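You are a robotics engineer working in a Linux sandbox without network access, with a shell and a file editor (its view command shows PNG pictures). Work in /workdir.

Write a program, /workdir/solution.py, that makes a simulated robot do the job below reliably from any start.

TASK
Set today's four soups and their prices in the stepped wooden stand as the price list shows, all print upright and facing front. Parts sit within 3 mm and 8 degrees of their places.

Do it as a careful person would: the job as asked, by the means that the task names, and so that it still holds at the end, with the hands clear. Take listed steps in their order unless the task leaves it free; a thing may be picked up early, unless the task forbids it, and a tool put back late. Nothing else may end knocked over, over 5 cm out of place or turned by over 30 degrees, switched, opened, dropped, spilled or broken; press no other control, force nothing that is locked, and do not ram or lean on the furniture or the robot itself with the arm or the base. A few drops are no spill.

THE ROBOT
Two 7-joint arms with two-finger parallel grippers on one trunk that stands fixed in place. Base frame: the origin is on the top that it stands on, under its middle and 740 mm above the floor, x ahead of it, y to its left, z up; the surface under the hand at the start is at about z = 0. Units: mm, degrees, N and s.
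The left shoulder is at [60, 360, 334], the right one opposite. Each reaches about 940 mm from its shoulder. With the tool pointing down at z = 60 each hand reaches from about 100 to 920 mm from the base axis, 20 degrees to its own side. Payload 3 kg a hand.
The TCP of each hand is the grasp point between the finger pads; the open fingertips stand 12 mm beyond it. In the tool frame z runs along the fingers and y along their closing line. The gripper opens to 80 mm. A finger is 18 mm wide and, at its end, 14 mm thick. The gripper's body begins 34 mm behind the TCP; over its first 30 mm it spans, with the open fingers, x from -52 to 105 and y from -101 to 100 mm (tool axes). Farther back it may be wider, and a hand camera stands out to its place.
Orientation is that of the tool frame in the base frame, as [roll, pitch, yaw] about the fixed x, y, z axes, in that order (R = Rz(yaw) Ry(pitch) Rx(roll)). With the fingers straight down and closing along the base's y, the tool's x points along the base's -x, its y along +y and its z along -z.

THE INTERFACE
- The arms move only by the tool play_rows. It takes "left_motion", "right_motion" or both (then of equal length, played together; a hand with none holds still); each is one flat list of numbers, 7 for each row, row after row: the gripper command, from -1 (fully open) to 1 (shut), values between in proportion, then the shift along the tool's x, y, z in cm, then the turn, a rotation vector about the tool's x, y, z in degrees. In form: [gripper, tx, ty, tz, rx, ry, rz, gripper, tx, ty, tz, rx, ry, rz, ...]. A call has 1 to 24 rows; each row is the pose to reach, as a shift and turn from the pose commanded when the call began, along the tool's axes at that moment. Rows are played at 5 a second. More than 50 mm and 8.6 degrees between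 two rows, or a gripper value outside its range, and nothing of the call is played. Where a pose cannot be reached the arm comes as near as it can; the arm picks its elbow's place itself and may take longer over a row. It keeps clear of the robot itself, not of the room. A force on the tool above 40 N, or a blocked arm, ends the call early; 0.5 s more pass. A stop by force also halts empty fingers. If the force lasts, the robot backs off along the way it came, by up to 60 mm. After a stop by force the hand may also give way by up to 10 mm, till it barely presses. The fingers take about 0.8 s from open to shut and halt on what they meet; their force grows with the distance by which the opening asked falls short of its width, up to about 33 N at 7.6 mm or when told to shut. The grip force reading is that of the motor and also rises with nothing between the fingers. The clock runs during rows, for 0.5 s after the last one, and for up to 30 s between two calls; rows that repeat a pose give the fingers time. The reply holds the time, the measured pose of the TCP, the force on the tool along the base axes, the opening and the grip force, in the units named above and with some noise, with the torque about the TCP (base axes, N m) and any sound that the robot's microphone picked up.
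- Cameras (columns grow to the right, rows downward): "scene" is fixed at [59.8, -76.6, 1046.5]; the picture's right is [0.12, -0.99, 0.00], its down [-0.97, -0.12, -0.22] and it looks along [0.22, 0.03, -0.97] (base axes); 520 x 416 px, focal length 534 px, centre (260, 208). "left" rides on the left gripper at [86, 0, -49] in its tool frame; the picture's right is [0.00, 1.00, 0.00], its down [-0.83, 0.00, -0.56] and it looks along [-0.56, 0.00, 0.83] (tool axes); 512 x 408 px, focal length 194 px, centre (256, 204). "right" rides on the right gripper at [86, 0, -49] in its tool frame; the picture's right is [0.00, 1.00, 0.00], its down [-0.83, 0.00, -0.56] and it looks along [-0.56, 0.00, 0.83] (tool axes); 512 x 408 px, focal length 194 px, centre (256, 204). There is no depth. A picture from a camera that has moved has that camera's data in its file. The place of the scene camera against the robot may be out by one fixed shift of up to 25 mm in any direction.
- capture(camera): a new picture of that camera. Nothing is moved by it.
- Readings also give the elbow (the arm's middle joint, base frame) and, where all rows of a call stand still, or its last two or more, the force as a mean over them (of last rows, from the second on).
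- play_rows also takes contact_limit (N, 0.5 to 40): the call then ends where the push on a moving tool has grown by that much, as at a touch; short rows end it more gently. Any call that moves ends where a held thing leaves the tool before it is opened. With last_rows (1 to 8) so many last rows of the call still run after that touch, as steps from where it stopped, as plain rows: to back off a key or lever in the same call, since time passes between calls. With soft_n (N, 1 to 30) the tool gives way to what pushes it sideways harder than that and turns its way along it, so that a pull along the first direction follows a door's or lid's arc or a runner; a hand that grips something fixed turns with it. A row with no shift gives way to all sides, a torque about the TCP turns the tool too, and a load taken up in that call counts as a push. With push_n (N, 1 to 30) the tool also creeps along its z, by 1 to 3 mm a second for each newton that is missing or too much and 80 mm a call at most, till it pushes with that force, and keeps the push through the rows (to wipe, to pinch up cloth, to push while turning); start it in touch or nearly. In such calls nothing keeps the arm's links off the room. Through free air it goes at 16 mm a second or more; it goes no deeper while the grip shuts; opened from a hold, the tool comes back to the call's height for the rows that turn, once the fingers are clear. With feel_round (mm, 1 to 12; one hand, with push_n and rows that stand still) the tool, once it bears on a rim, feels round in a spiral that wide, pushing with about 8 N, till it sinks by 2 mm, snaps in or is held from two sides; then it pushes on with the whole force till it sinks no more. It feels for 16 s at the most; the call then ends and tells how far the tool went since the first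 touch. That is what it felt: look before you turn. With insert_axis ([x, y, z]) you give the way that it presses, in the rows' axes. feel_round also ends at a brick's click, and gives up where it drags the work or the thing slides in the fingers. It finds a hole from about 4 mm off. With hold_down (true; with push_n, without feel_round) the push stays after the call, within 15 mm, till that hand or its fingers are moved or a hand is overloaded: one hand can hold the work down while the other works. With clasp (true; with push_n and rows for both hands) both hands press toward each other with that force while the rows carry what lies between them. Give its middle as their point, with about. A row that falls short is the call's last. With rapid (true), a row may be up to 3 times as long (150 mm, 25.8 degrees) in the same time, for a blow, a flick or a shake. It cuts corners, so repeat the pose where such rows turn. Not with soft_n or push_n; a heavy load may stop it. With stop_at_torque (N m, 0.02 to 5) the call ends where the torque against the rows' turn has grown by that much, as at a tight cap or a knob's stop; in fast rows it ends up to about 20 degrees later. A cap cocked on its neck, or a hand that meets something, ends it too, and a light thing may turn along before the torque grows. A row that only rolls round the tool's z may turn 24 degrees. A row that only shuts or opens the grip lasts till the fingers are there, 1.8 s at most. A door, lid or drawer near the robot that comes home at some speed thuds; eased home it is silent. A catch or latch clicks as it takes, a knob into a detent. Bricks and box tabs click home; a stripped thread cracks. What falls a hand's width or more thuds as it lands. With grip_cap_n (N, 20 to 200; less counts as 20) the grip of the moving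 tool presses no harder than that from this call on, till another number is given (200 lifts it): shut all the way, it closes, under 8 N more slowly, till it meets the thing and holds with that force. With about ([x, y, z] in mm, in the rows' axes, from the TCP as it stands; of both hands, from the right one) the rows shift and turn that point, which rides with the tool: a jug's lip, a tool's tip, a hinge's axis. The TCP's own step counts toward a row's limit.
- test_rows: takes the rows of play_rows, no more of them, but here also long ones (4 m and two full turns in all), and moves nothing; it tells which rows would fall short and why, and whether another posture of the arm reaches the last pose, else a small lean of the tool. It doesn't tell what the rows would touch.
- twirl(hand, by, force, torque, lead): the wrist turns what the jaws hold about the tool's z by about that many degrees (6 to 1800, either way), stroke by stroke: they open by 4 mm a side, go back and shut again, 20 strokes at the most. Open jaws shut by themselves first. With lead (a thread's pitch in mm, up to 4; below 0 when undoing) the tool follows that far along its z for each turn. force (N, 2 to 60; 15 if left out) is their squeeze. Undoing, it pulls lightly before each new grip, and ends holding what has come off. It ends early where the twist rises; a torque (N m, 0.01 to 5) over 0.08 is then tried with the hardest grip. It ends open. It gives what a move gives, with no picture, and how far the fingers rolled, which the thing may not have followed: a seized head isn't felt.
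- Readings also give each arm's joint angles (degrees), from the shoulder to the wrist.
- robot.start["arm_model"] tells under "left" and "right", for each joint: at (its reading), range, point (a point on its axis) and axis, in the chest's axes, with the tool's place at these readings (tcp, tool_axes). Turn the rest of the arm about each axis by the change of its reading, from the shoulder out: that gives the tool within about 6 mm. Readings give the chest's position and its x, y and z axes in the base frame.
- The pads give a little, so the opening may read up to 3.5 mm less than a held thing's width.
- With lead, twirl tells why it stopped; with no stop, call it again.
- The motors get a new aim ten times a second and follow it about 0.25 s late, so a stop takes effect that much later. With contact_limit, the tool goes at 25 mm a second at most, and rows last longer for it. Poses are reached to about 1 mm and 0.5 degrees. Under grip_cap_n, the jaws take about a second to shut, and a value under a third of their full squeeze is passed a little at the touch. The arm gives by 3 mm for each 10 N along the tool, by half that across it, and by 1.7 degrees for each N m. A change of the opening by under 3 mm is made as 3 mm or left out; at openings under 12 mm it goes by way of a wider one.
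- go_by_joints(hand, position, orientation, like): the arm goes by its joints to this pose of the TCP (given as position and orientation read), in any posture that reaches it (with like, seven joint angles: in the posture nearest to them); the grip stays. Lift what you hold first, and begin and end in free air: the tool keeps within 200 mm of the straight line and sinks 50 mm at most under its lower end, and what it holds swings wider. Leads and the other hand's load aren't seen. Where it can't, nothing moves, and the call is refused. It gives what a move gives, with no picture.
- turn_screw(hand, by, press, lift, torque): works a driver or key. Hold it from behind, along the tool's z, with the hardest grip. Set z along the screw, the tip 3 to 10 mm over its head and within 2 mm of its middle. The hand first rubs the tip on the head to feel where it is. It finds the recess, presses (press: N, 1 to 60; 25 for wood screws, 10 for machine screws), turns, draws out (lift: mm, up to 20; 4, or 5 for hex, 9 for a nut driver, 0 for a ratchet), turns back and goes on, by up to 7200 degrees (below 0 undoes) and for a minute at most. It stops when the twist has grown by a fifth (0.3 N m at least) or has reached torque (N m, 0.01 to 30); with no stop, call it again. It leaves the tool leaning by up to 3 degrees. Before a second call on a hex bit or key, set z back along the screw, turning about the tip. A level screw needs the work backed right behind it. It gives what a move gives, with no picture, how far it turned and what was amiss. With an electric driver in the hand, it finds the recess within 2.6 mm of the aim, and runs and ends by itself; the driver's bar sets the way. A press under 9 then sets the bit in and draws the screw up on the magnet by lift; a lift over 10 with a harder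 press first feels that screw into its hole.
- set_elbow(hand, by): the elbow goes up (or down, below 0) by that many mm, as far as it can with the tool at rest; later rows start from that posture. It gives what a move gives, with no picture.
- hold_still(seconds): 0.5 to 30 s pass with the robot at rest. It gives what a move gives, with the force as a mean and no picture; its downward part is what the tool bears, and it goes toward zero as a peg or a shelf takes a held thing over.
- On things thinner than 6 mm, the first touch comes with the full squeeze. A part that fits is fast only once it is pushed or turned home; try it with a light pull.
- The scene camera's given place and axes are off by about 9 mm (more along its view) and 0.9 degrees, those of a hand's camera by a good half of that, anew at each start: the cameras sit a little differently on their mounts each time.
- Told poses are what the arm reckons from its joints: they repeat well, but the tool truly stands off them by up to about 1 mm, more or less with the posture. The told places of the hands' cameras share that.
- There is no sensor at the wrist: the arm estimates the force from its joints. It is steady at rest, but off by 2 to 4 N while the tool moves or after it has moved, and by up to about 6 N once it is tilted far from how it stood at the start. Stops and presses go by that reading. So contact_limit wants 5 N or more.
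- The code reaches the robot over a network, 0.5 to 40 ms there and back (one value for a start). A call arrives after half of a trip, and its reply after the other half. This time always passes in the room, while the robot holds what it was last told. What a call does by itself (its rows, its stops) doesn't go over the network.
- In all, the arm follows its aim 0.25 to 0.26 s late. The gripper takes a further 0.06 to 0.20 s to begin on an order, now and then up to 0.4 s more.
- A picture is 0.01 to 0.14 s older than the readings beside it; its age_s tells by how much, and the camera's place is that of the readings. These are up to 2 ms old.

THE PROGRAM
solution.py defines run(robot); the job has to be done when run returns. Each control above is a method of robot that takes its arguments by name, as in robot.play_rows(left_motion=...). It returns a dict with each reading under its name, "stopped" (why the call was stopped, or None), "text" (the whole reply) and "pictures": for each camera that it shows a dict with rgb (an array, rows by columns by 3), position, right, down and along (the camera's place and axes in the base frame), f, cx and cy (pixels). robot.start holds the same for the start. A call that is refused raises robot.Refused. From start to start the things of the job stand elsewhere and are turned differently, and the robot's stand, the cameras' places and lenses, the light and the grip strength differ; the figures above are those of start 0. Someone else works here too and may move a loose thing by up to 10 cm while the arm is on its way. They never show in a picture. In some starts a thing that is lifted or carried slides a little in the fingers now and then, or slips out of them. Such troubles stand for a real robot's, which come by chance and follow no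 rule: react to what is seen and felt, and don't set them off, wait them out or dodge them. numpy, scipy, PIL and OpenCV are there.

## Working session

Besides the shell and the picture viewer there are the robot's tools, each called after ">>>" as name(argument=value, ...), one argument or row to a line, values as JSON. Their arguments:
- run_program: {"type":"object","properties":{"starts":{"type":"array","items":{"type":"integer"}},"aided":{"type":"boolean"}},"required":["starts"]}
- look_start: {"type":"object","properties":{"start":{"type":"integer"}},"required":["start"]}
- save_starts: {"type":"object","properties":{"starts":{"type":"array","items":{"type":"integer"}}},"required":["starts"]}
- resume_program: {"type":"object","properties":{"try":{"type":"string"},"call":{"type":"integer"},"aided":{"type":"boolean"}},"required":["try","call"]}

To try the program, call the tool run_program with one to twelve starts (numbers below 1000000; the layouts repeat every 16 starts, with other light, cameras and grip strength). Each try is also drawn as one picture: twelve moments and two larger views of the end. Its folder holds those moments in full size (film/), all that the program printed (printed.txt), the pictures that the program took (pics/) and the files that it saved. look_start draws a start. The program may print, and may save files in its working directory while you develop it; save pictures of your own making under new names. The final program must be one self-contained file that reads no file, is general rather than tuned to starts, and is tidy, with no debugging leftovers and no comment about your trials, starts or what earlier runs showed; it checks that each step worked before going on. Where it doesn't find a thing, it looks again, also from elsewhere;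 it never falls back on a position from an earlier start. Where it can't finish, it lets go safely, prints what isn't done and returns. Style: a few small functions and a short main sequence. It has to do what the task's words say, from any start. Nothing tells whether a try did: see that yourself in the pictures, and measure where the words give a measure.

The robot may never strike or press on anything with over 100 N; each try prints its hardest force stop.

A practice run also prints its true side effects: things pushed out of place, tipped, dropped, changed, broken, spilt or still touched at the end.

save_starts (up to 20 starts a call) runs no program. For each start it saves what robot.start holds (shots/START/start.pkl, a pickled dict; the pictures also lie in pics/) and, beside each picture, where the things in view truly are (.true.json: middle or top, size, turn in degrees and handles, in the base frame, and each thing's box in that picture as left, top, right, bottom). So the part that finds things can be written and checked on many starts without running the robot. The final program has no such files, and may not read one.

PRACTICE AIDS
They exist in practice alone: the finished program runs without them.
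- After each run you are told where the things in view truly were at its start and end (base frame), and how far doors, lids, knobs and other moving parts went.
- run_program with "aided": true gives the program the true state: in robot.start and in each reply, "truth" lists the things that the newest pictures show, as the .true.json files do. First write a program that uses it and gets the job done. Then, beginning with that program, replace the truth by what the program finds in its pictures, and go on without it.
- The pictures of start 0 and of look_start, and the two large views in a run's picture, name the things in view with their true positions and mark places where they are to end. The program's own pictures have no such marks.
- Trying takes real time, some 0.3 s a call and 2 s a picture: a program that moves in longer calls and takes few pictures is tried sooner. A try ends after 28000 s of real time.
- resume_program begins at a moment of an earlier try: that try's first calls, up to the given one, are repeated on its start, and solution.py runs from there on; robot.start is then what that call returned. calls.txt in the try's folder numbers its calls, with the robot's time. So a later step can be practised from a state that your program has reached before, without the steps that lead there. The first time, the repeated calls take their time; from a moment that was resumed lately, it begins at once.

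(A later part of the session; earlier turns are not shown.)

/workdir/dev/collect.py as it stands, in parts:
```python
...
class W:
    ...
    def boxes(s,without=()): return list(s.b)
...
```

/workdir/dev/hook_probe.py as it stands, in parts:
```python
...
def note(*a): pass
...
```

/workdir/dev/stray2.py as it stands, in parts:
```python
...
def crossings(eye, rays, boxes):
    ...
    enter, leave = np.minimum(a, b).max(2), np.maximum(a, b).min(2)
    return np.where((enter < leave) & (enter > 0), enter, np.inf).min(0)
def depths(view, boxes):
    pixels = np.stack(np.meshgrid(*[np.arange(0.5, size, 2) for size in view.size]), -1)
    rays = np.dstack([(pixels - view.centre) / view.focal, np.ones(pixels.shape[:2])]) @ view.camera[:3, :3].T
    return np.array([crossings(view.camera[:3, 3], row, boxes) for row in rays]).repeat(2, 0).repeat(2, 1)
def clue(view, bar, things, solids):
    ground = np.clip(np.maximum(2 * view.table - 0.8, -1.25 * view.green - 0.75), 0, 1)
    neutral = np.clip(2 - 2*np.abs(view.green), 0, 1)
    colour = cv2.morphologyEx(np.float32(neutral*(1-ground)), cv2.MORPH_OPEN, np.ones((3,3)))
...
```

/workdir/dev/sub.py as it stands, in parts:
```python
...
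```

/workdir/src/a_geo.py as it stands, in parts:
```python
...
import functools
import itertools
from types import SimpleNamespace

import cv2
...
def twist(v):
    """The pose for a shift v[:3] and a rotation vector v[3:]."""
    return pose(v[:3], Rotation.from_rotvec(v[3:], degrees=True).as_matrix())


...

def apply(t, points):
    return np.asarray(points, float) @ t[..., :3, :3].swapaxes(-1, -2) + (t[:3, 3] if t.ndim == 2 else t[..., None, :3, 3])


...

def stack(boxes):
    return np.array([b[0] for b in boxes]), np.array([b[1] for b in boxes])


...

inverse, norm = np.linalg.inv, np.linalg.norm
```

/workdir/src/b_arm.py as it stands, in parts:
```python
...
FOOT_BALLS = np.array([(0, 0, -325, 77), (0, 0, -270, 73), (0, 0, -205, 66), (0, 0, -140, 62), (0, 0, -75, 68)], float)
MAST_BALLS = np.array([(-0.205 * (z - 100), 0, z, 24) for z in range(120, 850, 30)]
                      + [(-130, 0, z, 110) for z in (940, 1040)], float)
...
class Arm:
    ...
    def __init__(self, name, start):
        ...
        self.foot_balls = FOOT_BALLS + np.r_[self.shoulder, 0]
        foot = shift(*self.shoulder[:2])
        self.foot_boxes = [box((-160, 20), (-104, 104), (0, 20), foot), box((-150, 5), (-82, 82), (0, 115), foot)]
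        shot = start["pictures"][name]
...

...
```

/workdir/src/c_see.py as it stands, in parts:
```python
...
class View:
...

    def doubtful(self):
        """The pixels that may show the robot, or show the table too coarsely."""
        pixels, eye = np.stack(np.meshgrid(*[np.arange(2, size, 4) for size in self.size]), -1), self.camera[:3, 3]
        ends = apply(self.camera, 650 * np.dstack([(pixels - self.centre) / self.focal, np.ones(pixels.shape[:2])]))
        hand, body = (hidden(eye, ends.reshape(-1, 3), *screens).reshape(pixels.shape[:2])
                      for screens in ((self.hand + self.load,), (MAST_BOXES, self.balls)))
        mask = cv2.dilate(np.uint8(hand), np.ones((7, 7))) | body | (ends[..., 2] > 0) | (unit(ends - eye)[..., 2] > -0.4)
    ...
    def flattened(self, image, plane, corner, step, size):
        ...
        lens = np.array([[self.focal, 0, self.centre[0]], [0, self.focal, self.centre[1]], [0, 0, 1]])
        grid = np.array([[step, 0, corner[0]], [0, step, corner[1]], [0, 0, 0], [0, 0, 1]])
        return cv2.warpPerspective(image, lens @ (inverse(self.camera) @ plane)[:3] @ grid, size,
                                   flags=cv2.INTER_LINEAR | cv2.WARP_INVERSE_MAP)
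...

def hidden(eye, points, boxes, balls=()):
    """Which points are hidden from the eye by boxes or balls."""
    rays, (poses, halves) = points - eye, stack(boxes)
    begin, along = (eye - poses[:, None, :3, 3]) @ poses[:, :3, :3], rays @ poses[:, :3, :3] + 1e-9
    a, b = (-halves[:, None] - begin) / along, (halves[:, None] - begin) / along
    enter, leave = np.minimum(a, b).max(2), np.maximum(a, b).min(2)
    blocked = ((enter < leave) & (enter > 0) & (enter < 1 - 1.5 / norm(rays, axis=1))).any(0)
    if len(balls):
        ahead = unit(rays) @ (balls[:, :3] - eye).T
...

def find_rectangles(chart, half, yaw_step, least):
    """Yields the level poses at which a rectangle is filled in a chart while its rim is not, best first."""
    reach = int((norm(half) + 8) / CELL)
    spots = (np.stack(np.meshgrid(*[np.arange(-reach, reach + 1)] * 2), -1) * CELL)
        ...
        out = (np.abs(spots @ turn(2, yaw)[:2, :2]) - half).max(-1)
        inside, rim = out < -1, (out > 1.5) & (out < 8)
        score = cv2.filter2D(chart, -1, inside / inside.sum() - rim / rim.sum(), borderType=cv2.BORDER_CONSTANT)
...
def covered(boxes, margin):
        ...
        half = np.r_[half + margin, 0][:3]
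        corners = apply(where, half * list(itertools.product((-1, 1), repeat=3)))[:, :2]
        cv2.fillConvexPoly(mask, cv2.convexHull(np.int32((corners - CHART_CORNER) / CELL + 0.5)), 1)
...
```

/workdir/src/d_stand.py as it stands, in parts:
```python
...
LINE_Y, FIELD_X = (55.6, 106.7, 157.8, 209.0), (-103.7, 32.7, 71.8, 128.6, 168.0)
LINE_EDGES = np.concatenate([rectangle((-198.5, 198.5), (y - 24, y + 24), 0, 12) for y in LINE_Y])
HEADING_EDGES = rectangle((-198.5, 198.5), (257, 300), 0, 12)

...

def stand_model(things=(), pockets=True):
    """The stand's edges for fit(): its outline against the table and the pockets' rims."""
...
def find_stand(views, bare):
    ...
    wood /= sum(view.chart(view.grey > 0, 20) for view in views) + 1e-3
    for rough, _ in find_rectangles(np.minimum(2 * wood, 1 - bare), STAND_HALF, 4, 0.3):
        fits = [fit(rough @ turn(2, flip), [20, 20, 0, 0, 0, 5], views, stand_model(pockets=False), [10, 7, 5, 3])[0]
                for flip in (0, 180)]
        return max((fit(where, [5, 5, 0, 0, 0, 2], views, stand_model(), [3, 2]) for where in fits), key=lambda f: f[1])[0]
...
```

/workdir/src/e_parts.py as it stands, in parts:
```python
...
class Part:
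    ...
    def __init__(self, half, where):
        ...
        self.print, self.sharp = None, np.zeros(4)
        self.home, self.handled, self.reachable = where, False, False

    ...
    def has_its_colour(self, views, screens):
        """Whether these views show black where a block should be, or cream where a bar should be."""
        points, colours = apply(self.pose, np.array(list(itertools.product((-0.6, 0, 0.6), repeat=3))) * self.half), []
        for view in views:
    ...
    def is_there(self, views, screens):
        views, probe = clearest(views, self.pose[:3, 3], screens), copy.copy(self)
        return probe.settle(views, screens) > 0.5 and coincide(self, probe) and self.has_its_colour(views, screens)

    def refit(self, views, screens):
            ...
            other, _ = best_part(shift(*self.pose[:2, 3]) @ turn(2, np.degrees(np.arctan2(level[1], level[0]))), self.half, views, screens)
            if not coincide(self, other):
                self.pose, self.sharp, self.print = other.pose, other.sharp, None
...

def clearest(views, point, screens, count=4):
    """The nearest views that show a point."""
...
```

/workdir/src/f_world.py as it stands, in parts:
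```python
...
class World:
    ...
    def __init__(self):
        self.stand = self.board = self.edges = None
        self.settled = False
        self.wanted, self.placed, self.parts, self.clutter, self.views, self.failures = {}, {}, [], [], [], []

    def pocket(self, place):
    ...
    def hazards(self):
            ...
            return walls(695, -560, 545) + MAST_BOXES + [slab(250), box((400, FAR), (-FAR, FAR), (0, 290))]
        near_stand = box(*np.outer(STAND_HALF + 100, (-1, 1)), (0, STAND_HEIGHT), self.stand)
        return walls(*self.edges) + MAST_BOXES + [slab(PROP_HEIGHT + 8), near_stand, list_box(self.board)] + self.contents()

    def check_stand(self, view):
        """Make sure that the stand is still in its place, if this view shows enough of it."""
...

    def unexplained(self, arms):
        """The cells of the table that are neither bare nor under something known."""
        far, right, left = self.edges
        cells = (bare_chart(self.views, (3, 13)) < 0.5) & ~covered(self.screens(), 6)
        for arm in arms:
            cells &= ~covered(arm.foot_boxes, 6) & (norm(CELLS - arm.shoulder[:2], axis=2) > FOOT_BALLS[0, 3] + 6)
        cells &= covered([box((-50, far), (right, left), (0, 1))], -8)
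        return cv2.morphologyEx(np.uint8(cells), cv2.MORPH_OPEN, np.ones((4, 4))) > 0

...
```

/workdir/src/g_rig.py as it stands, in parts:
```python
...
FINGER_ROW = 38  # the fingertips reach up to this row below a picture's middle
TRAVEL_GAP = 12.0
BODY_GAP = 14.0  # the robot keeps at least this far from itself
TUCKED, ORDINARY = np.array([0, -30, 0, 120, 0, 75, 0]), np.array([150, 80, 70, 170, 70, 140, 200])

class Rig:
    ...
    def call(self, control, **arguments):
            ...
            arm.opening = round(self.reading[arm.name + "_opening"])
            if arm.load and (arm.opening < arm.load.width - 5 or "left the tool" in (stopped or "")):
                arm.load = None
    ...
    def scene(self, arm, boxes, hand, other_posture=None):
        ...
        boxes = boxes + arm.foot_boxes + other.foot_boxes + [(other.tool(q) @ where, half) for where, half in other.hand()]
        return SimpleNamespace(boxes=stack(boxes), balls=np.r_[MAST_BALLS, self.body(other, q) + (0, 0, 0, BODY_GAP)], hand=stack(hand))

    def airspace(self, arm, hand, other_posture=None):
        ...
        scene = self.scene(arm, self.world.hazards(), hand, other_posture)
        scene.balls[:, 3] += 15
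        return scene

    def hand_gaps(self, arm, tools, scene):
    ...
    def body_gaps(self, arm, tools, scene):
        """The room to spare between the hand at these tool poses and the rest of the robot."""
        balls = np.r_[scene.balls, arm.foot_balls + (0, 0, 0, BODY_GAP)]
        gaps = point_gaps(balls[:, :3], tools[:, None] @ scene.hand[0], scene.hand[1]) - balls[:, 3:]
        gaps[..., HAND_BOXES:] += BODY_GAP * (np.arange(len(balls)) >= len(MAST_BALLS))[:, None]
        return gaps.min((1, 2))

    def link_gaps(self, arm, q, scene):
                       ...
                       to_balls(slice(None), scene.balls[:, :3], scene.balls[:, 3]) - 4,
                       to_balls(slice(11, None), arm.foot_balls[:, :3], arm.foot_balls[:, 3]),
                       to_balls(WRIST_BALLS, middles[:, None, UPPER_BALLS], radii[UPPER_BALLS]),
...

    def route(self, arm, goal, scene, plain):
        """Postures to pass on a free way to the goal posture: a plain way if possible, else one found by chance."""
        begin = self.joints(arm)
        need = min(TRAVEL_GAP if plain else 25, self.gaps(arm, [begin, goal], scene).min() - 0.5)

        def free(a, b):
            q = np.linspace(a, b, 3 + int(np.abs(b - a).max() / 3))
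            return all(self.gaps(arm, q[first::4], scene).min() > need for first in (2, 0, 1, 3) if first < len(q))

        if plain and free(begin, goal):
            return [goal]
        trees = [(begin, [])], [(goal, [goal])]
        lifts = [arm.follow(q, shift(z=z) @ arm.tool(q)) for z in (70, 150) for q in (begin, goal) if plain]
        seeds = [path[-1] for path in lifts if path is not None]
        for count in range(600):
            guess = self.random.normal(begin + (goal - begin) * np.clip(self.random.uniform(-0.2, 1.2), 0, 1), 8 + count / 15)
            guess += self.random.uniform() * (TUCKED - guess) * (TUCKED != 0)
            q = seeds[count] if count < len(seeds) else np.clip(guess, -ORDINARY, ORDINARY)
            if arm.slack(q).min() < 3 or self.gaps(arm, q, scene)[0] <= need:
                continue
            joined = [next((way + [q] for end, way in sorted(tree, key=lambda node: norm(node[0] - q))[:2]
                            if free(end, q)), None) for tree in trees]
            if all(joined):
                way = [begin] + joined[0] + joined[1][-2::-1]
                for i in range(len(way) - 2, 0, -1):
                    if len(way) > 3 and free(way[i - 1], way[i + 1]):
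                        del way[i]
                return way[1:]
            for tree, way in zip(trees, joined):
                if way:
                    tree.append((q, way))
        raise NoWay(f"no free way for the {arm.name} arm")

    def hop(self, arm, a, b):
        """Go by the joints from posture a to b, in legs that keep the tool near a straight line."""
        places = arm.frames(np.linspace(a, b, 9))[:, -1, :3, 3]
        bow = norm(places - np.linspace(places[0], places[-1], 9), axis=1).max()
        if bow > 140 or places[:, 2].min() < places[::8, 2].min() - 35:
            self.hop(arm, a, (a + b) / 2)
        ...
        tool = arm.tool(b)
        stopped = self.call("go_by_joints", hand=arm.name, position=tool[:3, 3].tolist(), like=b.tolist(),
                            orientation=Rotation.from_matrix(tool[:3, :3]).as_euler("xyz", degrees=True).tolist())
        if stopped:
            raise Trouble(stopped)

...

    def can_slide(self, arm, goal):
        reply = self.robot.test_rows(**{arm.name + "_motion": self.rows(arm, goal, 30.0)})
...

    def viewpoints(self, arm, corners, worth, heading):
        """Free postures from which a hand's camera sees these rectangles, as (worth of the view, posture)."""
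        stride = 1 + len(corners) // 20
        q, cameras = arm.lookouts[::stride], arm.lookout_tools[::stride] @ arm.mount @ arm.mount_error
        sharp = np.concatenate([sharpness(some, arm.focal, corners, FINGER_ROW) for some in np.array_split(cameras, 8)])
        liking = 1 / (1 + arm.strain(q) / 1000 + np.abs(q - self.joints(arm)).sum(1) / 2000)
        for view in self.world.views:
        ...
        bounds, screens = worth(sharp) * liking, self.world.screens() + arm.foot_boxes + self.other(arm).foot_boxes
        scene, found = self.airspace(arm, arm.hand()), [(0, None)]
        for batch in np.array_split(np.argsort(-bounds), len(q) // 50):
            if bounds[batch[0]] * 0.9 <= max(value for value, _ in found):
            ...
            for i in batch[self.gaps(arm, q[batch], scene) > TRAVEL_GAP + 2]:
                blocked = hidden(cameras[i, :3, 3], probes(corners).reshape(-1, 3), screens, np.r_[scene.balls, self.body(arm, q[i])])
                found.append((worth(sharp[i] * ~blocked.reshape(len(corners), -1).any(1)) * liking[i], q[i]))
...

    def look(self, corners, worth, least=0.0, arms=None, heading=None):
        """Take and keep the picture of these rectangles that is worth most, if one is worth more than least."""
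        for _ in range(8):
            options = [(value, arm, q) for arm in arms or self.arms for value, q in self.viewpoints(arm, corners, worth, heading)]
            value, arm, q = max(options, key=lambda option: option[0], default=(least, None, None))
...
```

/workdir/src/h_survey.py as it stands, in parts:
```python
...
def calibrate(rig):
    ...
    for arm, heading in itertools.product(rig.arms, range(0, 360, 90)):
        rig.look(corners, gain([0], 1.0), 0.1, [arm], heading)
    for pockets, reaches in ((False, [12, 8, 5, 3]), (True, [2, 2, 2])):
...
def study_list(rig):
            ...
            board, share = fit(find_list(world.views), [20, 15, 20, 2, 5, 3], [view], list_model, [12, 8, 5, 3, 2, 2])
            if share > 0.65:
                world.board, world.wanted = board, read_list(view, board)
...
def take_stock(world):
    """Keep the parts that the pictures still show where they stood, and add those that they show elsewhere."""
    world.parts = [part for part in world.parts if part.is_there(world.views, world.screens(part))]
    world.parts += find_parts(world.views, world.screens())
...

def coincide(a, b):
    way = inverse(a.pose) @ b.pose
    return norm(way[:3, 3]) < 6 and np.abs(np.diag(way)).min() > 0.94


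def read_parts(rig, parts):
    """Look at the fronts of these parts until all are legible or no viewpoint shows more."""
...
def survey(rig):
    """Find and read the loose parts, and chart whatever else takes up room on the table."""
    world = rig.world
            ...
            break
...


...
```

```bash
cd /workdir/dev; cat > e1.py <<'EOF'
from sub import sub
sub('a_geo.py','''    """The pose for a shift v[:3] and a rotation vector v[3:]."""
    return pose(v[:3], Rotation.from_rotvec(v[3:], degrees=True).as_matrix())
''','''    """The poses for shifts v[..., :3] and rotation vectors v[..., 3:]."""
    t = np.tile(np.eye(4), v.shape[:-1] + (1, 1))
    t[..., :3, 3], t[..., :3, :3] = v[..., :3], Rotation.from_rotvec(v[..., 3:], degrees=True).as_matrix()
    return t
''','''def apply(t, points):''','''def aligned(where, direction, pivot):
    """A pose turned about a point until the nearest of its axes lies along a direction."""
    cosines = direction @ where[:3, :3]
    axis = np.abs(cosines).argmax()
    lean = Rotation.align_vectors(direction * np.sign(cosines[axis]), where[:3, axis])[0]
    return pose(pivot, lean.as_matrix()) @ shift(*-pivot) @ where


def grid(*values):
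    """All combinations of these values, one in each row."""
    return np.array(list(itertools.product(*values)), float)


def apply(t, points):''','''def stack(boxes):''','''def underside(poses, halves):
    """The heights of the lowest corners of boxes."""
    return poses[..., 2, 3] - (np.abs(poses[..., 2, :3]) * halves).sum(-1)


def stack(boxes):''','''inverse, norm = np.linalg.inv, np.linalg.norm
''','''inverse, norm, UP = np.linalg.inv, np.linalg.norm, np.array([0, 0, 1.0])
''','import itertools\n','import itertools\nimport warnings\n')

sub('b_arm.py','''MAST_BALLS = np''','''BASE_RADIUS = 96.0  # nothing can pass nearer than this to the axis of an arm's base
MAST_BALLS = np''','''        foot = shift(*self.shoulder[:2])
''','''        self.base_balls = grid(*self.shoulder[:2, None], range(0, 250, 30), [BASE_RADIUS])
        foot = shift(*self.shoulder[:2])
''')

sub('c_see.py','''        pixels, eye = np.stack(np.meshgrid(*[np.arange(2, size, 4) for size in self.size]), -1), self.camera[:3, 3]
        ends = apply(self.camera, 650 * np.dstack([(pixels - self.centre) / self.focal, np.ones(pixels.shape[:2])]))
        hand, body = (hidden(eye, ends.reshape(-1, 3), *screens).reshape(pixels.shape[:2])
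''','''        eye = self.camera[:3, 3]
        ends = eye + 650 * self.rays(4)
        hand, body = (hidden(eye, ends.reshape(-1, 3), *screens).reshape(ends.shape[:2])
''','''    def doubtful(self):''','''    def rays(self, step):
        """The lines of sight through squares of step pixels, each as far as a depth of 1 mm."""
        pixels = np.stack(np.meshgrid(*[np.arange((step - 1) / 2, size, step) for size in self.size]), -1)
        return np.dstack([(pixels - self.centre) / self.focal, np.ones(pixels.shape[:2])]) @ self.camera[:3, :3].T

    def depths(self, boxes):
        """For each pixel the depth of the nearest of these boxes."""
        depths = np.array([ray_lengths(self.camera[:3, 3], row, boxes) for row in self.rays(2)])
        return cv2.resize(depths, self.size.tolist(), interpolation=cv2.INTER_NEAREST)

    def doubtful(self):''','''def hidden(eye, points, boxes, balls=()):
    """Which points are hidden from the eye by boxes or balls."""
    rays, (poses, halves) = points - eye, stack(boxes)
''','''def ray_lengths(eye, rays, boxes):
    """After how many of its own lengths each ray from the eye meets a box."""
    poses, halves = stack(boxes)
''','''    blocked = ((enter < leave) & (enter > 0) & (enter < 1 - 1.5 / norm(rays, axis=1))).any(0)
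''','''    return np.where((enter < leave) & (enter > 0), enter, np.inf).min(0)


def hidden(eye, points, boxes, balls=()):
    """Which points are hidden from the eye by boxes or balls."""
    rays = points - eye
    blocked = ray_lengths(eye, rays, boxes) < 1 - 1.5 / norm(rays, axis=1)
''','''def find_rectangles(chart, half, yaw_step, least):''','''def find_rectangles(chart, half, yaw_step, least, margins=(1.5, 8)):''',
'int((norm(half) + 8) / CELL)','int((norm(half) + margins[1]) / CELL)','(out > 1.5) & (out < 8)','(out > margins[0]) & (out < margins[1])',
'half * list(itertools.product((-1, 1), repeat=3))','half * grid(*[(-1, 1)] * 3)',
'''        grid = np.array([[step, 0, corner[0]]''','''        raster = np.array([[step, 0, corner[0]]''','[:3] @ grid, size','[:3] @ raster, size')

sub('d_stand.py','''LINE_EDGES = np.concatenate([rectangle((-198.5, 198.5), (y - 24, y + 24), 0, 12) for y in LINE_Y])
''','''LINE_EDGES = rectangle((-198.5, 198.5), (LINE_Y[0] - 24, LINE_Y[-1] + 24), 0, 8)
''','''STAND_HALF, 4, 0.3):''','''STAND_HALF, 4, 0.3, (12, 40)):''','for flip in (0, 180)]','for flip in range(0, 360, 90)]',
'''def stand_model(''','''def stand_solids(stand):
    """The stand in more detail, with a groove for each row of pockets."""
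    return [box((-STAND_HALF[0], STAND_HALF[0]), (y + front, y + back), (0, z - depth), stand)
            for y, z in zip(STEP_FRONTS, STEP_TOPS) for front, back, depth in ((0, 8, 0), (0, 50, POCKET_DEPTH), (26, 50, 0))]


def stand_model(''')
EOF
python e1.py; cat > t70.py <<'EOF'
from ld import *
for p in sorted(glob.glob('/workdir/runs/025_*')+glob.glob('/workdir/runs/023_*')+glob.glob('/workdir/runs/013_*')+glob.glob('/workdir/runs/008_*')+glob.glob('/workdir/runs/007_*')):
    try:
        d=pickle.load(open(p+'/log.pkl','rb'))
        for s in d['shots']: s.setdefault('load',None)
        pickle.dump(d,open('/tmp/log.pkl','wb'))
        d,rig,w,view=exec_log('/tmp')
    except Exception as e: print(p,e); continue
    M={a:a.mount_error for a in rig.arms}
    for a in rig.arms: a.mount_error=np.eye(4)
    V=[view(i) for i in range(7)]; t0=time.process_time()
    st=find_stand(V,bare_chart(V,(3,13)))
    tr=[t for sh in d['shots'][:7] for t in sh.get('truth',[]) if 'stand' in t['name']]
    ref=tpose(tr[-1]) if tr else d['stand']
    b0=find_list(V)
    for a in rig.arms: a.mount_error=M[a]
    sh=[]
    for i in range(10,17):
        v=view(i)
        if v.sharpness(rectangles(b0@shift(y=135,z=5),(200,100))[None],MAST_BOXES)[0]>0.5:
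            b,s=fit(b0, [20, 15, 20, 2, 5, 3], [v], list_model, [12, 8, 5, 3, 2, 2]); sh.append((round(float(s),2),between(d['board'],b).round(1).tolist()))
    print(p[-11:],None if st is None else between(ref,st)[[0,1,5]].round(),'%.0fs'%(time.process_time()-t0),sh[-1:],flush=True)
EOF
timeout 570 python t70.py 2>&1 | cut -c1-150 | tail -32; grep -h '==' ../runs/025_*/notes.txt ../runs/023_*/notes.txt | awk '{k=($5=="0)")?"bar":"blk"; print k,$NF}' | sort | uniq -c
```

```text
007_start32 [ 0. -4. -0.] 2s [(0.89, [0.1, 0.1, -0.0, 0.0, 0.0, 0.0])]
007_start33 [4. 4. 0.] 2s [(0.92, [-0.1, 0.2, 0.3, -0.1, 0.0, -0.0])]
008_start50 [ 2.  5. -0.] 2s [(0.83, [-0.2, 0.2, 0.1, -0.1, 0.1, -0.1])]
008_start51 [-0.  3.  0.] 2s [(0.82, [0.2, 0.0, -0.1, 0.1, 0.2, -0.1])]
008_start52 [-2.  3. -0.] 2s [(0.98, [-0.1, 0.2, 0.1, -0.1, 0.0, -0.0])]
008_start53 [-4. -1.  2.] 2s [(0.91, [-0.1, 0.1, 0.1, -0.1, -0.0, -0.0])]
008_start54 [ 2. -0.  0.] 2s [(0.94, [-0.1, 0.0, 0.0, -0.0, 0.0, -0.0])]
008_start55 [-6. -3. -0.] 2s [(0.98, [0.0, 0.2, 0.2, -0.1, -0.0, 0.0])]
008_start56 [ 1. -2.  1.] 2s [(0.89, [0.0, 0.2, 0.2, -0.0, -0.0, 0.0])]
013_start50 [4. 3. 0.] 2s [(0.73, [0.0, 0.1, -0.0, 0.0, 0.0, -0.0])]
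013_start57 [ 0.  1. -0.] 2s [(0.93, [0.0, 0.2, 0.3, -0.1, 0.0, -0.0])]
013_start58 [ 1.  1. -0.] 2s [(0.82, [0.0, 0.2, 0.2, -0.1, 0.0, 0.0])]
013_start59 [-2. -1. -0.] 2s [(0.84, [-0.0, 0.1, 0.2, -0.0, -0.0, 0.0])]
013_start60 [-6.  7. -0.] 2s [(0.97, [0.1, 0.1, 0.2, -0.1, 0.0, 0.0])]
013_start61 [1. 2. 0.] 2s [(0.98, [0.0, 0.1, 0.1, -0.0, -0.0, 0.0])]
013_start62 [-12.   2.  -1.] 2s [(0.79, [0.1, 0.1, 0.1, 0.0, 0.1, -0.0])]
013_start63 [-4.  1. -0.] 2s [(0.79, [-0.1, 0.1, 0.0, -0.0, 0.0, -0.0])]
/023_start4 [0. 1. 0.] 2s [(0.98, [-0.0, 0.2, 0.2, -0.0, 0.0, -0.0])]
/023_start5 [ 5. -8.  0.] 2s [(0.82, [0.0, 0.0, 0.1, -0.0, 0.0, -0.0])]
/025_start0 [ 3. -1. -1.] 2s [(0.86, [-0.1, 0.1, 0.1, -0.0, -0.0, -0.0])]
/025_start1 [-0. -3.  1.] 2s [(0.81, [-0.0, 0.0, 0.0, -0.0, 0.0, -0.0])]
025_start10 [-1. -2.  0.] 2s [(0.98, [-0.2, 0.1, -0.1, 0.0, -0.1, 0.0])]
025_start12 [-4.  1. -0.] 2s []
025_start14 [ 6. -8.  1.] 2s [(0.79, [-0.0, 0.0, 0.0, 0.0, 0.0, -0.0])]
/025_start2 [1. 1. 0.] 2s [(0.8, [0.1, 0.1, 0.1, 0.0, 0.2, -0.1])]
/025_start3 [-1.  0.  0.] 2s [(0.98, [-0.1, 0.1, 0.1, -0.1, 0.0, -0.0])]
/025_start6 [0. 0. 0.] 2s []
/025_start8 [ 6.  2. -0.] 2s [(0.86, [-0.1, 0.2, 0.3, -0.1, -0.1, 0.0])]
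/025_start9 [-2.  3.  0.] 2s []
      1 bar 0.87
      2 bar 0.91
      2 bar 0.92
      2 bar 0.93
      1 bar 0.94
      2 bar 0.96
      7 bar 0.97
      6 bar 0.98
      2 bar 0.99
     64 blk 0.99
     65 blk 1.0
```

```bash
cd /workdir/dev; cat > e2.py <<'EOF'
from sub import sub
sub('e_parts.py','self.home, self.handled, self.reachable = where, False, False','self.home, self.handled, self.reachable, self.stray = where, False, False, False',
'apply(self.pose, np.array(list(itertools.product((-0.6, 0, 0.6), repeat=3))) * self.half), []','apply(self.pose, grid(*[(-0.6, 0, 0.6)] * 3) * self.half), []',
'''def clearest(''','''def coincide(a, b):
    way = inverse(a) @ b
    return norm(way[:3, 3]) < 6 and np.abs(np.diag(way)).min() > 0.94


def clearest(''','coincide(self, probe)','coincide(self.pose, probe.pose)','coincide(self, other)','coincide(self.pose, other.pose)')

sub('f_world.py','''        self.settled = False
        self.wanted, self.placed, self.parts, self.clutter, self.views, self.failures = {}, {}, [], [], [], []
''','''        self.settled = False  # whether the stand's place is known
        self.headroom = 0  # for a bar that may stick out of the stand
        self.setbacks = 0  # rounds since the last progress
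        self.wanted, self.placed = {}, {}  # prints and parts by step and column
        self.parts, self.clutter = [], []  # what lies about now
        self.originals, self.props = [], []  # and what did before anything was touched
        self.views, self.failures = [], []
''','''(0, STAND_HEIGHT), self.stand)''','''(0, STAND_HEIGHT + self.headroom), self.stand)''',
'''    def check_stand(self, view):''','''    def lacks(self, bar):
        """Whether bars, or blocks, are not accounted for."""
        kinds = [part.bar for part in self.parts + list(self.placed.values())]
        return kinds.count(bar) < [part.bar for part in self.originals].count(bar) \\
            or any(bar == (place[1] == 0) for place in set(self.wanted) - set(self.placed) - set(match(self)))

    def forget(self, part):
        self.parts = [other for other in self.parts if other is not part]
        self.placed = {place: other for place, other in self.placed.items() if other is not part}

    def check_stand(self, view):''','''    def unexplained(self, arms):
        """The cells of the table that are neither bare nor under something known."""
        far, right, left = self.edges
''','''    def table_cells(self):
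        far, right, left = self.edges
        return covered([box((-50, far), (right, left), (0, 1))], -8)

    def unexplained(self, arms):
        """The cells of the table that are neither bare nor under something known."""
''','''        cells &= covered([box((-50, far), (right, left), (0, 1))], -8)
        return cv2.morphologyEx(np.uint8(cells), ''','''        return cv2.morphologyEx(np.uint8(cells & self.table_cells()), ''')

s=open('../src/g_rig.py').read()
a,b=s.index('    def route('),s.index('    def hop(')
s=s[:a]+'''    def route(self, arm, goal, scene, plain):
        """Postures to pass on a free way to the goal posture: a plain way if possible, else one found by chance."""
        begin = self.joints(arm)
        need = min(TRAVEL_GAP if plain else 25, self.gaps(arm, [begin, goal], scene).min() - 0.5)

        def reach(a, b):
            """The last posture to which the straight way from a to b is free."""
            q = np.linspace(a, b, 3 + int(np.abs(b - a).max() / 3))
            for begun in range(0, len(q), 12):
                for blocked in np.flatnonzero(self.gaps(arm, q[begun:begun + 12], scene) <= need):
                    return q[max(begun + blocked - 4, 0)]
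            return b

        def grow(tree, q):
            way = min(tree, key=lambda way: norm(way[-1] - q))
            tree.append(way + [reach(way[-1], q)])
            return tree[-1]

        if plain and reach(begin, goal) is goal:
            return [goal]
        trees = [[begin]], [[goal]]
        lifts = [arm.follow(q, shift(z=z) @ arm.tool(q)) for z in (70, 150) for q in (begin, goal) if plain]
        for count in range(800):
            guess = self.random.normal(begin + (goal - begin) * np.clip(self.random.uniform(-0.2, 1.2), 0, 1), 10 + count / 15)
            guess = np.clip(guess + self.random.uniform() * (TUCKED - guess) * (TUCKED != 0), -ORDINARY, ORDINARY)
            if count < len(lifts) and lifts[count] is not None:
                guess = lifts[count][-1]
            way = grow(trees[count % 2], np.clip(guess, arm.low + 4, arm.high - 4))
            back = grow(trees[1 - count % 2], way[-1])
            if back[-1] is way[-1] and norm(way[-1] - way[0]) > 10:
                way, i = (way + back[-2::-1])[::1 - 2 * (count % 2)], 0
                while i < len(way) - 2:
                    skips = [j for j in range(i + 2, len(way) - (i == 0)) if reach(way[i], way[j]) is way[j]]
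                    way[i + 1:max(skips, default=i + 1)], i = [], i + 1
                return way[1:]
        raise NoWay(f"no free way for the {arm.name} arm")

'''+s[b:]
open('../src/g_rig.py','w').write(s)
sub('g_rig.py','''arm.opening < arm.load.width - 5 or''','''arm.opening < 10 or''',
'''        return SimpleNamespace(boxes=stack(boxes), balls=np.r_[MAST_BALLS, self.body(other, q) + (0, 0, 0, BODY_GAP)], hand=stack(hand))
''','''        balls = np.r_[MAST_BALLS, self.body(other, q) + (0, 0, 0, BODY_GAP), other.base_balls]
        return SimpleNamespace(boxes=stack(boxes), balls=balls, base=arm.base_balls.copy(), hand=stack(hand))
''','''        scene.balls[:, 3] += 15
''','''        scene.balls[:, 3] += 15
        scene.base[:, 3] += 8
''','''        balls = np.r_[scene.balls, arm.foot_balls + (0, 0, 0, BODY_GAP)]
        gaps = point_gaps(balls[:, :3], tools[:, None] @ scene.hand[0], scene.hand[1]) - balls[:, 3:]
        gaps[..., HAND_BOXES:] += BODY_GAP * (np.arange(len(balls)) >= len(MAST_BALLS))[:, None]
        return gaps.min((1, 2))
''','''        balls = np.r_[scene.balls, scene.base]
        return (point_gaps(balls[:, :3], tools[:, None] @ scene.hand[0], scene.hand[1]) - balls[:, 3:]).min((1, 2))
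''','to_balls(slice(11, None), arm.foot_balls[:, :3], arm.foot_balls[:, 3]),','to_balls(slice(11, None), scene.base[:, :3], scene.base[:, 3]) + 12,',
'''        stopped = self.call("go_by_joints", hand=arm.name, position=tool[:3, 3].tolist(), like=b.tolist(),
                            orientation=Rotation.from_matrix(tool[:3, :3]).as_euler("xyz", degrees=True).tolist())
        if stopped:
''','''        with warnings.catch_warnings(action="ignore"):
            angles = Rotation.from_matrix(tool[:3, :3]).as_euler("xyz", degrees=True)
        if stopped := self.call("go_by_joints", hand=arm.name, position=tool[:3, 3].tolist(), orientation=angles.tolist(), like=b.tolist()):
''','''    def viewpoints(self, arm, corners, worth, heading):
        """Free postures from which a hand's camera sees these rectangles, as (worth of the view, posture)."""
''','''    def viewpoints(self, arm, corners, worth, heading=None, whole=True):
        """Free postures from which a hand's camera sees these rectangles, whole or their middles, each with its worth."""
''','''        liking = 1 / (1 + arm''','''        liking = self.random.uniform(0.97, 1, len(q)) / (1 + arm''',
'''        scene, found = self.airspace(arm, arm.hand()), [(0, None)]
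''','''        scene, found, points = self.airspace(arm, arm.hand()), [(0, None)], probes(corners)[:, 0 if whole else -1:].reshape(-1, 3)
''','''probes(corners).reshape(-1, 3), screens, np.r_[scene.balls, self.body(arm, q[i])])''','''points, screens, np.r_[balls, self.body(arm, q[i])])''',
'''        for batch in np.array_split(np.argsort(-bounds)''','''        balls = np.r_[MAST_BALLS, self.body(self.other(arm), self.other(arm).rest)] + (0, 0, 0, 15)
        for batch in np.array_split(np.argsort(-bounds)''',
'arms=None, heading=None):','arms=None, **terms):','self.viewpoints(arm, corners, worth, heading)]','self.viewpoints(arm, corners, worth, **terms)]',
'''    def can_slide(''','''    def push_down(self, arm, shifts, **terms):
        """Press the tool down lightly while it goes through these shifts (base axes)."""
        axes = self.tool(arm)[:3, :3]
        rows = [value for step in shifts for value in (arm.command, *(step @ axes / 10).tolist(), 0, 0, 0)]
        self.call("play_rows", **{arm.name + "_motion": rows}, push_n=TOUCH, insert_axis=(-UP @ axes).tolist(), **terms)

    def can_slide(''','''TRAVEL_GAP = 12.0
''','''TRAVEL_GAP = 12.0
TOUCH = 8.0  # N
''')

s=open('../src/h_survey.py').read()
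a,b=s.index('def coincide('),s.index('def read_parts(')
s=s[:a]+s[b:]
open('../src/h_survey.py','w').write(s)
sub('h_survey.py','0.1, [arm], heading)','0.1, [arm], heading=heading)','if share > 0.65:','if share > 0.55:',
'if part.is_there(world.views, world.screens(part))]','if not part.stray and part.is_there(world.views, world.screens(part))]',
'''Find and read the loose parts, and chart whatever else takes up room on the table.''','''Find and read the parts that rest on the table.''',
'''    world.clutter = [box(*np.transpose(tile), (0, PROP_HEIGHT)) for tile in tiles(world.unexplained(rig.arms), 50)]
''','')
EOF
python e2.py; python --version
cat > ../src/h_trays.py <<'EOF'


# ------------------------------------------------------------------ parts that have fallen

class Clue:
    """What a picture tells of a part that is not yet known, given the things that are."""

    def __init__(self, view, things, solids):
        ground = np.clip(np.maximum(2 * view.table - 0.8, -1.25 * view.green - 0.75), 0, 1)
        colourless = np.float32(np.clip(2 - 2 * np.abs(view.green), 0, 1) * (1 - ground))
        self.view, self.depths = view, view.depths(solids)
        self.usable = ~view.doubtful() & np.isinf(view.depths([(where, half + 1.5) for where, half in things]))
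        self.foreign = self.usable * cv2.morphologyEx(colourless, cv2.MORPH_OPEN, np.ones((3, 3)))
        self.ground = self.usable * ground

    def cover(self, image, poses, points, normals):
        """The sum of an image over what the picture would show of a surface in these poses."""
        view, local = self.view, inverse(self.view.camera) @ poses
        spots = apply(local, points)
        facing = np.maximum(-(unit(local[:, None, :3, 3]) @ local[:, :3, :3] @ normals.T)[:, 0], 0)
        columns, rows = np.int32(np.clip(view.centre + 0.5 + view.focal * spots[..., :2] / spots[..., 2:], 0, view.size - 1)).T
        return (facing * image[rows, columns].T * (spots[..., 2] < self.depths[rows, columns].T + 2)).sum(1)


def skin(half):
    """Points spread over a box, and their normals, which are so long that its outline covers about 1."""
    part, points, normals = Part(half, None), [], []
    for face, size in zip(part.faces, part.sizes):
        counts = np.ceil(size[:2] / (3.2 if part.bar else 2.2))
        points.append(apply(face, grid(*[((2 * np.arange(n) + 1) / n - 1) * s for n, s in zip(counts, size)], [0])))
        normals += [face[:3, 2] * size[0] * size[1] / len(points[-1])] * len(points[-1])
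    return np.concatenate(points), np.array(normals) * 4 / norm(normals, axis=1).sum()


def suspects(world, clues, bar):
    """Yields the points at which most pictures show something new that is as bright as a bar, or as dark as a block."""
    heights, votes = np.arange(8, 140, 8), []
    tones = [clue.foreign * (clue.view.shade > 0.55 if bar else cv2.erode(clue.view.shade, np.ones((7, 7))) < 0.6) for clue in clues]
    for z in heights:
        share = sum(clue.view.chart(tone, z) for clue, tone in zip(clues, tones)) / (sum(clue.view.chart(clue.usable, z) for clue in clues) + 1)
        votes.append(blur(share, 2.5) * world.table_cells())
    votes = np.array(votes)
    while votes.max() > 0.25:
        layer, row, column = np.unravel_index(votes.argmax(), votes.shape)
        yield np.r_[CELLS[row, column], heights[layer]]
        votes[:, norm(CELLS - CELLS[row, column], axis=2) < (70 if bar else 30)] = 0


def fit_stray(half, spot, clues, solids, random):
    """The pose near a spot in which a part best fills the new outlines in the pictures, resting on the solids."""
    surface, images, (places, sizes) = skin(half), [clue.foreign - clue.ground for clue in clues], stack(solids)
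    near = point_gaps(spot[None], places, sizes)[0] < 2 * norm(half) + 10

    def merit(poses):
        gaps = box_gaps(poses[:, None], half[None], (places[near], sizes[near]), 0.0)[:, 0]
        return np.mean([clue.cover(image, poses, *surface) for clue, image in zip(clues, images)], 0) \
            + 0.04 * np.minimum(gaps + 0.7, 0) - 0.002 * poses[:, 2, 3]

    poses = shift(*spot) @ twist(random.normal(0, (5, 5, 9, 150, 150, 150), (1500, 6))) \
        @ twist(np.outer(random.uniform(-0.8, 0.8, 1500), (half[0], 0, 0, 0, 0, 0)))
    merits, reach = merit(poses), np.r_[2 + half / 6, 18, [min(18, 450 / half[0])] * 2]
    for count, scale in zip(np.geomspace(150, 8, 25).astype(int), np.geomspace(1, 0.1, 25)):
        steps = random.normal(0, scale * reach, (900 // count, count, 6))
        steps[0] = 0
        tries = poses[np.argsort(-merits)[:count]] @ twist(steps.reshape(-1, 6)).reshape(-1, count, 4, 4)
        merits = merit(tries.reshape(-1, 4, 4)).reshape(-1, count)
        poses, merits = tries[merits.argmax(0), np.arange(count)], merits.max(0)
    return poses[merits.argmax()]


def gather_clues(rig, views, without=None):
    """The clues in these views, and the solids that a fallen part may rest on."""
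    world = rig.world
    things = world.contents(without) + [list_box(world.board)] + rig.arms[0].foot_boxes + rig.arms[1].foot_boxes
    solids = things + stand_solids(world.stand) + MAST_BOXES + [slab(0)]
    return [Clue(view, things + world.props + walls(*world.edges)[1:], solids) for view in views], solids


def examine(rig, spot, half):
    """Look at a spot from all sides; gives the part that lies there, if there is one."""
    world, views = rig.world, []
    for lean, heading in ((0, 0), (50, 0), (50, 90), (50, 180), (50, 270)):
        face = pose(spot + 8 * UP, (world.stand @ turn(2, heading) @ turn(0, lean))[:3, :3])
        views += filter(None, [rig.look(rectangles(face, (half[0] + 15,) * 2)[None], gain([0], 1.6), 0.02, whole=False)])
    if len(views) < 3:
        return None
    clues, solids = gather_clues(rig, views)
    part = Part(half, fit_stray(half, spot, clues, solids, rig.random))
    filled, empty, around = (np.mean([clue.cover(getattr(clue, image), part.pose[None], *skin(half + margin)) for clue in clues])
                             for image, margin in (("foreign", 0), ("ground", 0), ("foreign", 10)))
    note("stray", part.bar, spot, part.pose[:3, 3], part.pose[2, :3], filled, empty, around, part.has_its_colour(views, world.screens()))
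    if filled > max(0.15, 3 * empty, 1.25 * around) and part.has_its_colour(views, world.screens()):
        part.stray = True
        return part


def find_strays(rig):
    """Search for the parts that are not accounted for: they may lie on the stand, or lean on something."""
    world = rig.world
    for half in (BAR, BLOCK):
        for _ in range(4):
            if not world.lacks(half is BAR):
                break
            spots = first(suspects(world, gather_clues(rig, world.views)[0], half is BAR), 3)
            stray = first(filter(None, (examine(rig, spot, half) for spot in spots)))
            if not stray:
                break
            world.parts.append(stray)


def inspect_stand(rig):
    """Look into the stand, and strike off the parts that are no longer in their pockets."""
    world = rig.world
    views = [rig.look(rectangles(world.stand @ shift(x, z=50), (90, 115))[None], gain([0], 1.2), heading=heading)
             for x, heading in ((-70, 0), (70, 90), (-70, 180), (70, 270))]
    for place, part in list(world.placed.items()):
        clues, _ = gather_clues(rig, filter(None, views), part)
        filled, empty = (sum(clue.cover(getattr(clue, image), world.pocket(place)[None], *skin(part.half)) for clue in clues)
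                         for image in ("foreign", "ground"))
        note("inspect", place, filled[0], empty[0])
        if empty > filled + 0.1:
            world.forget(part)
EOF
```

```text
Python 3.13.15
```

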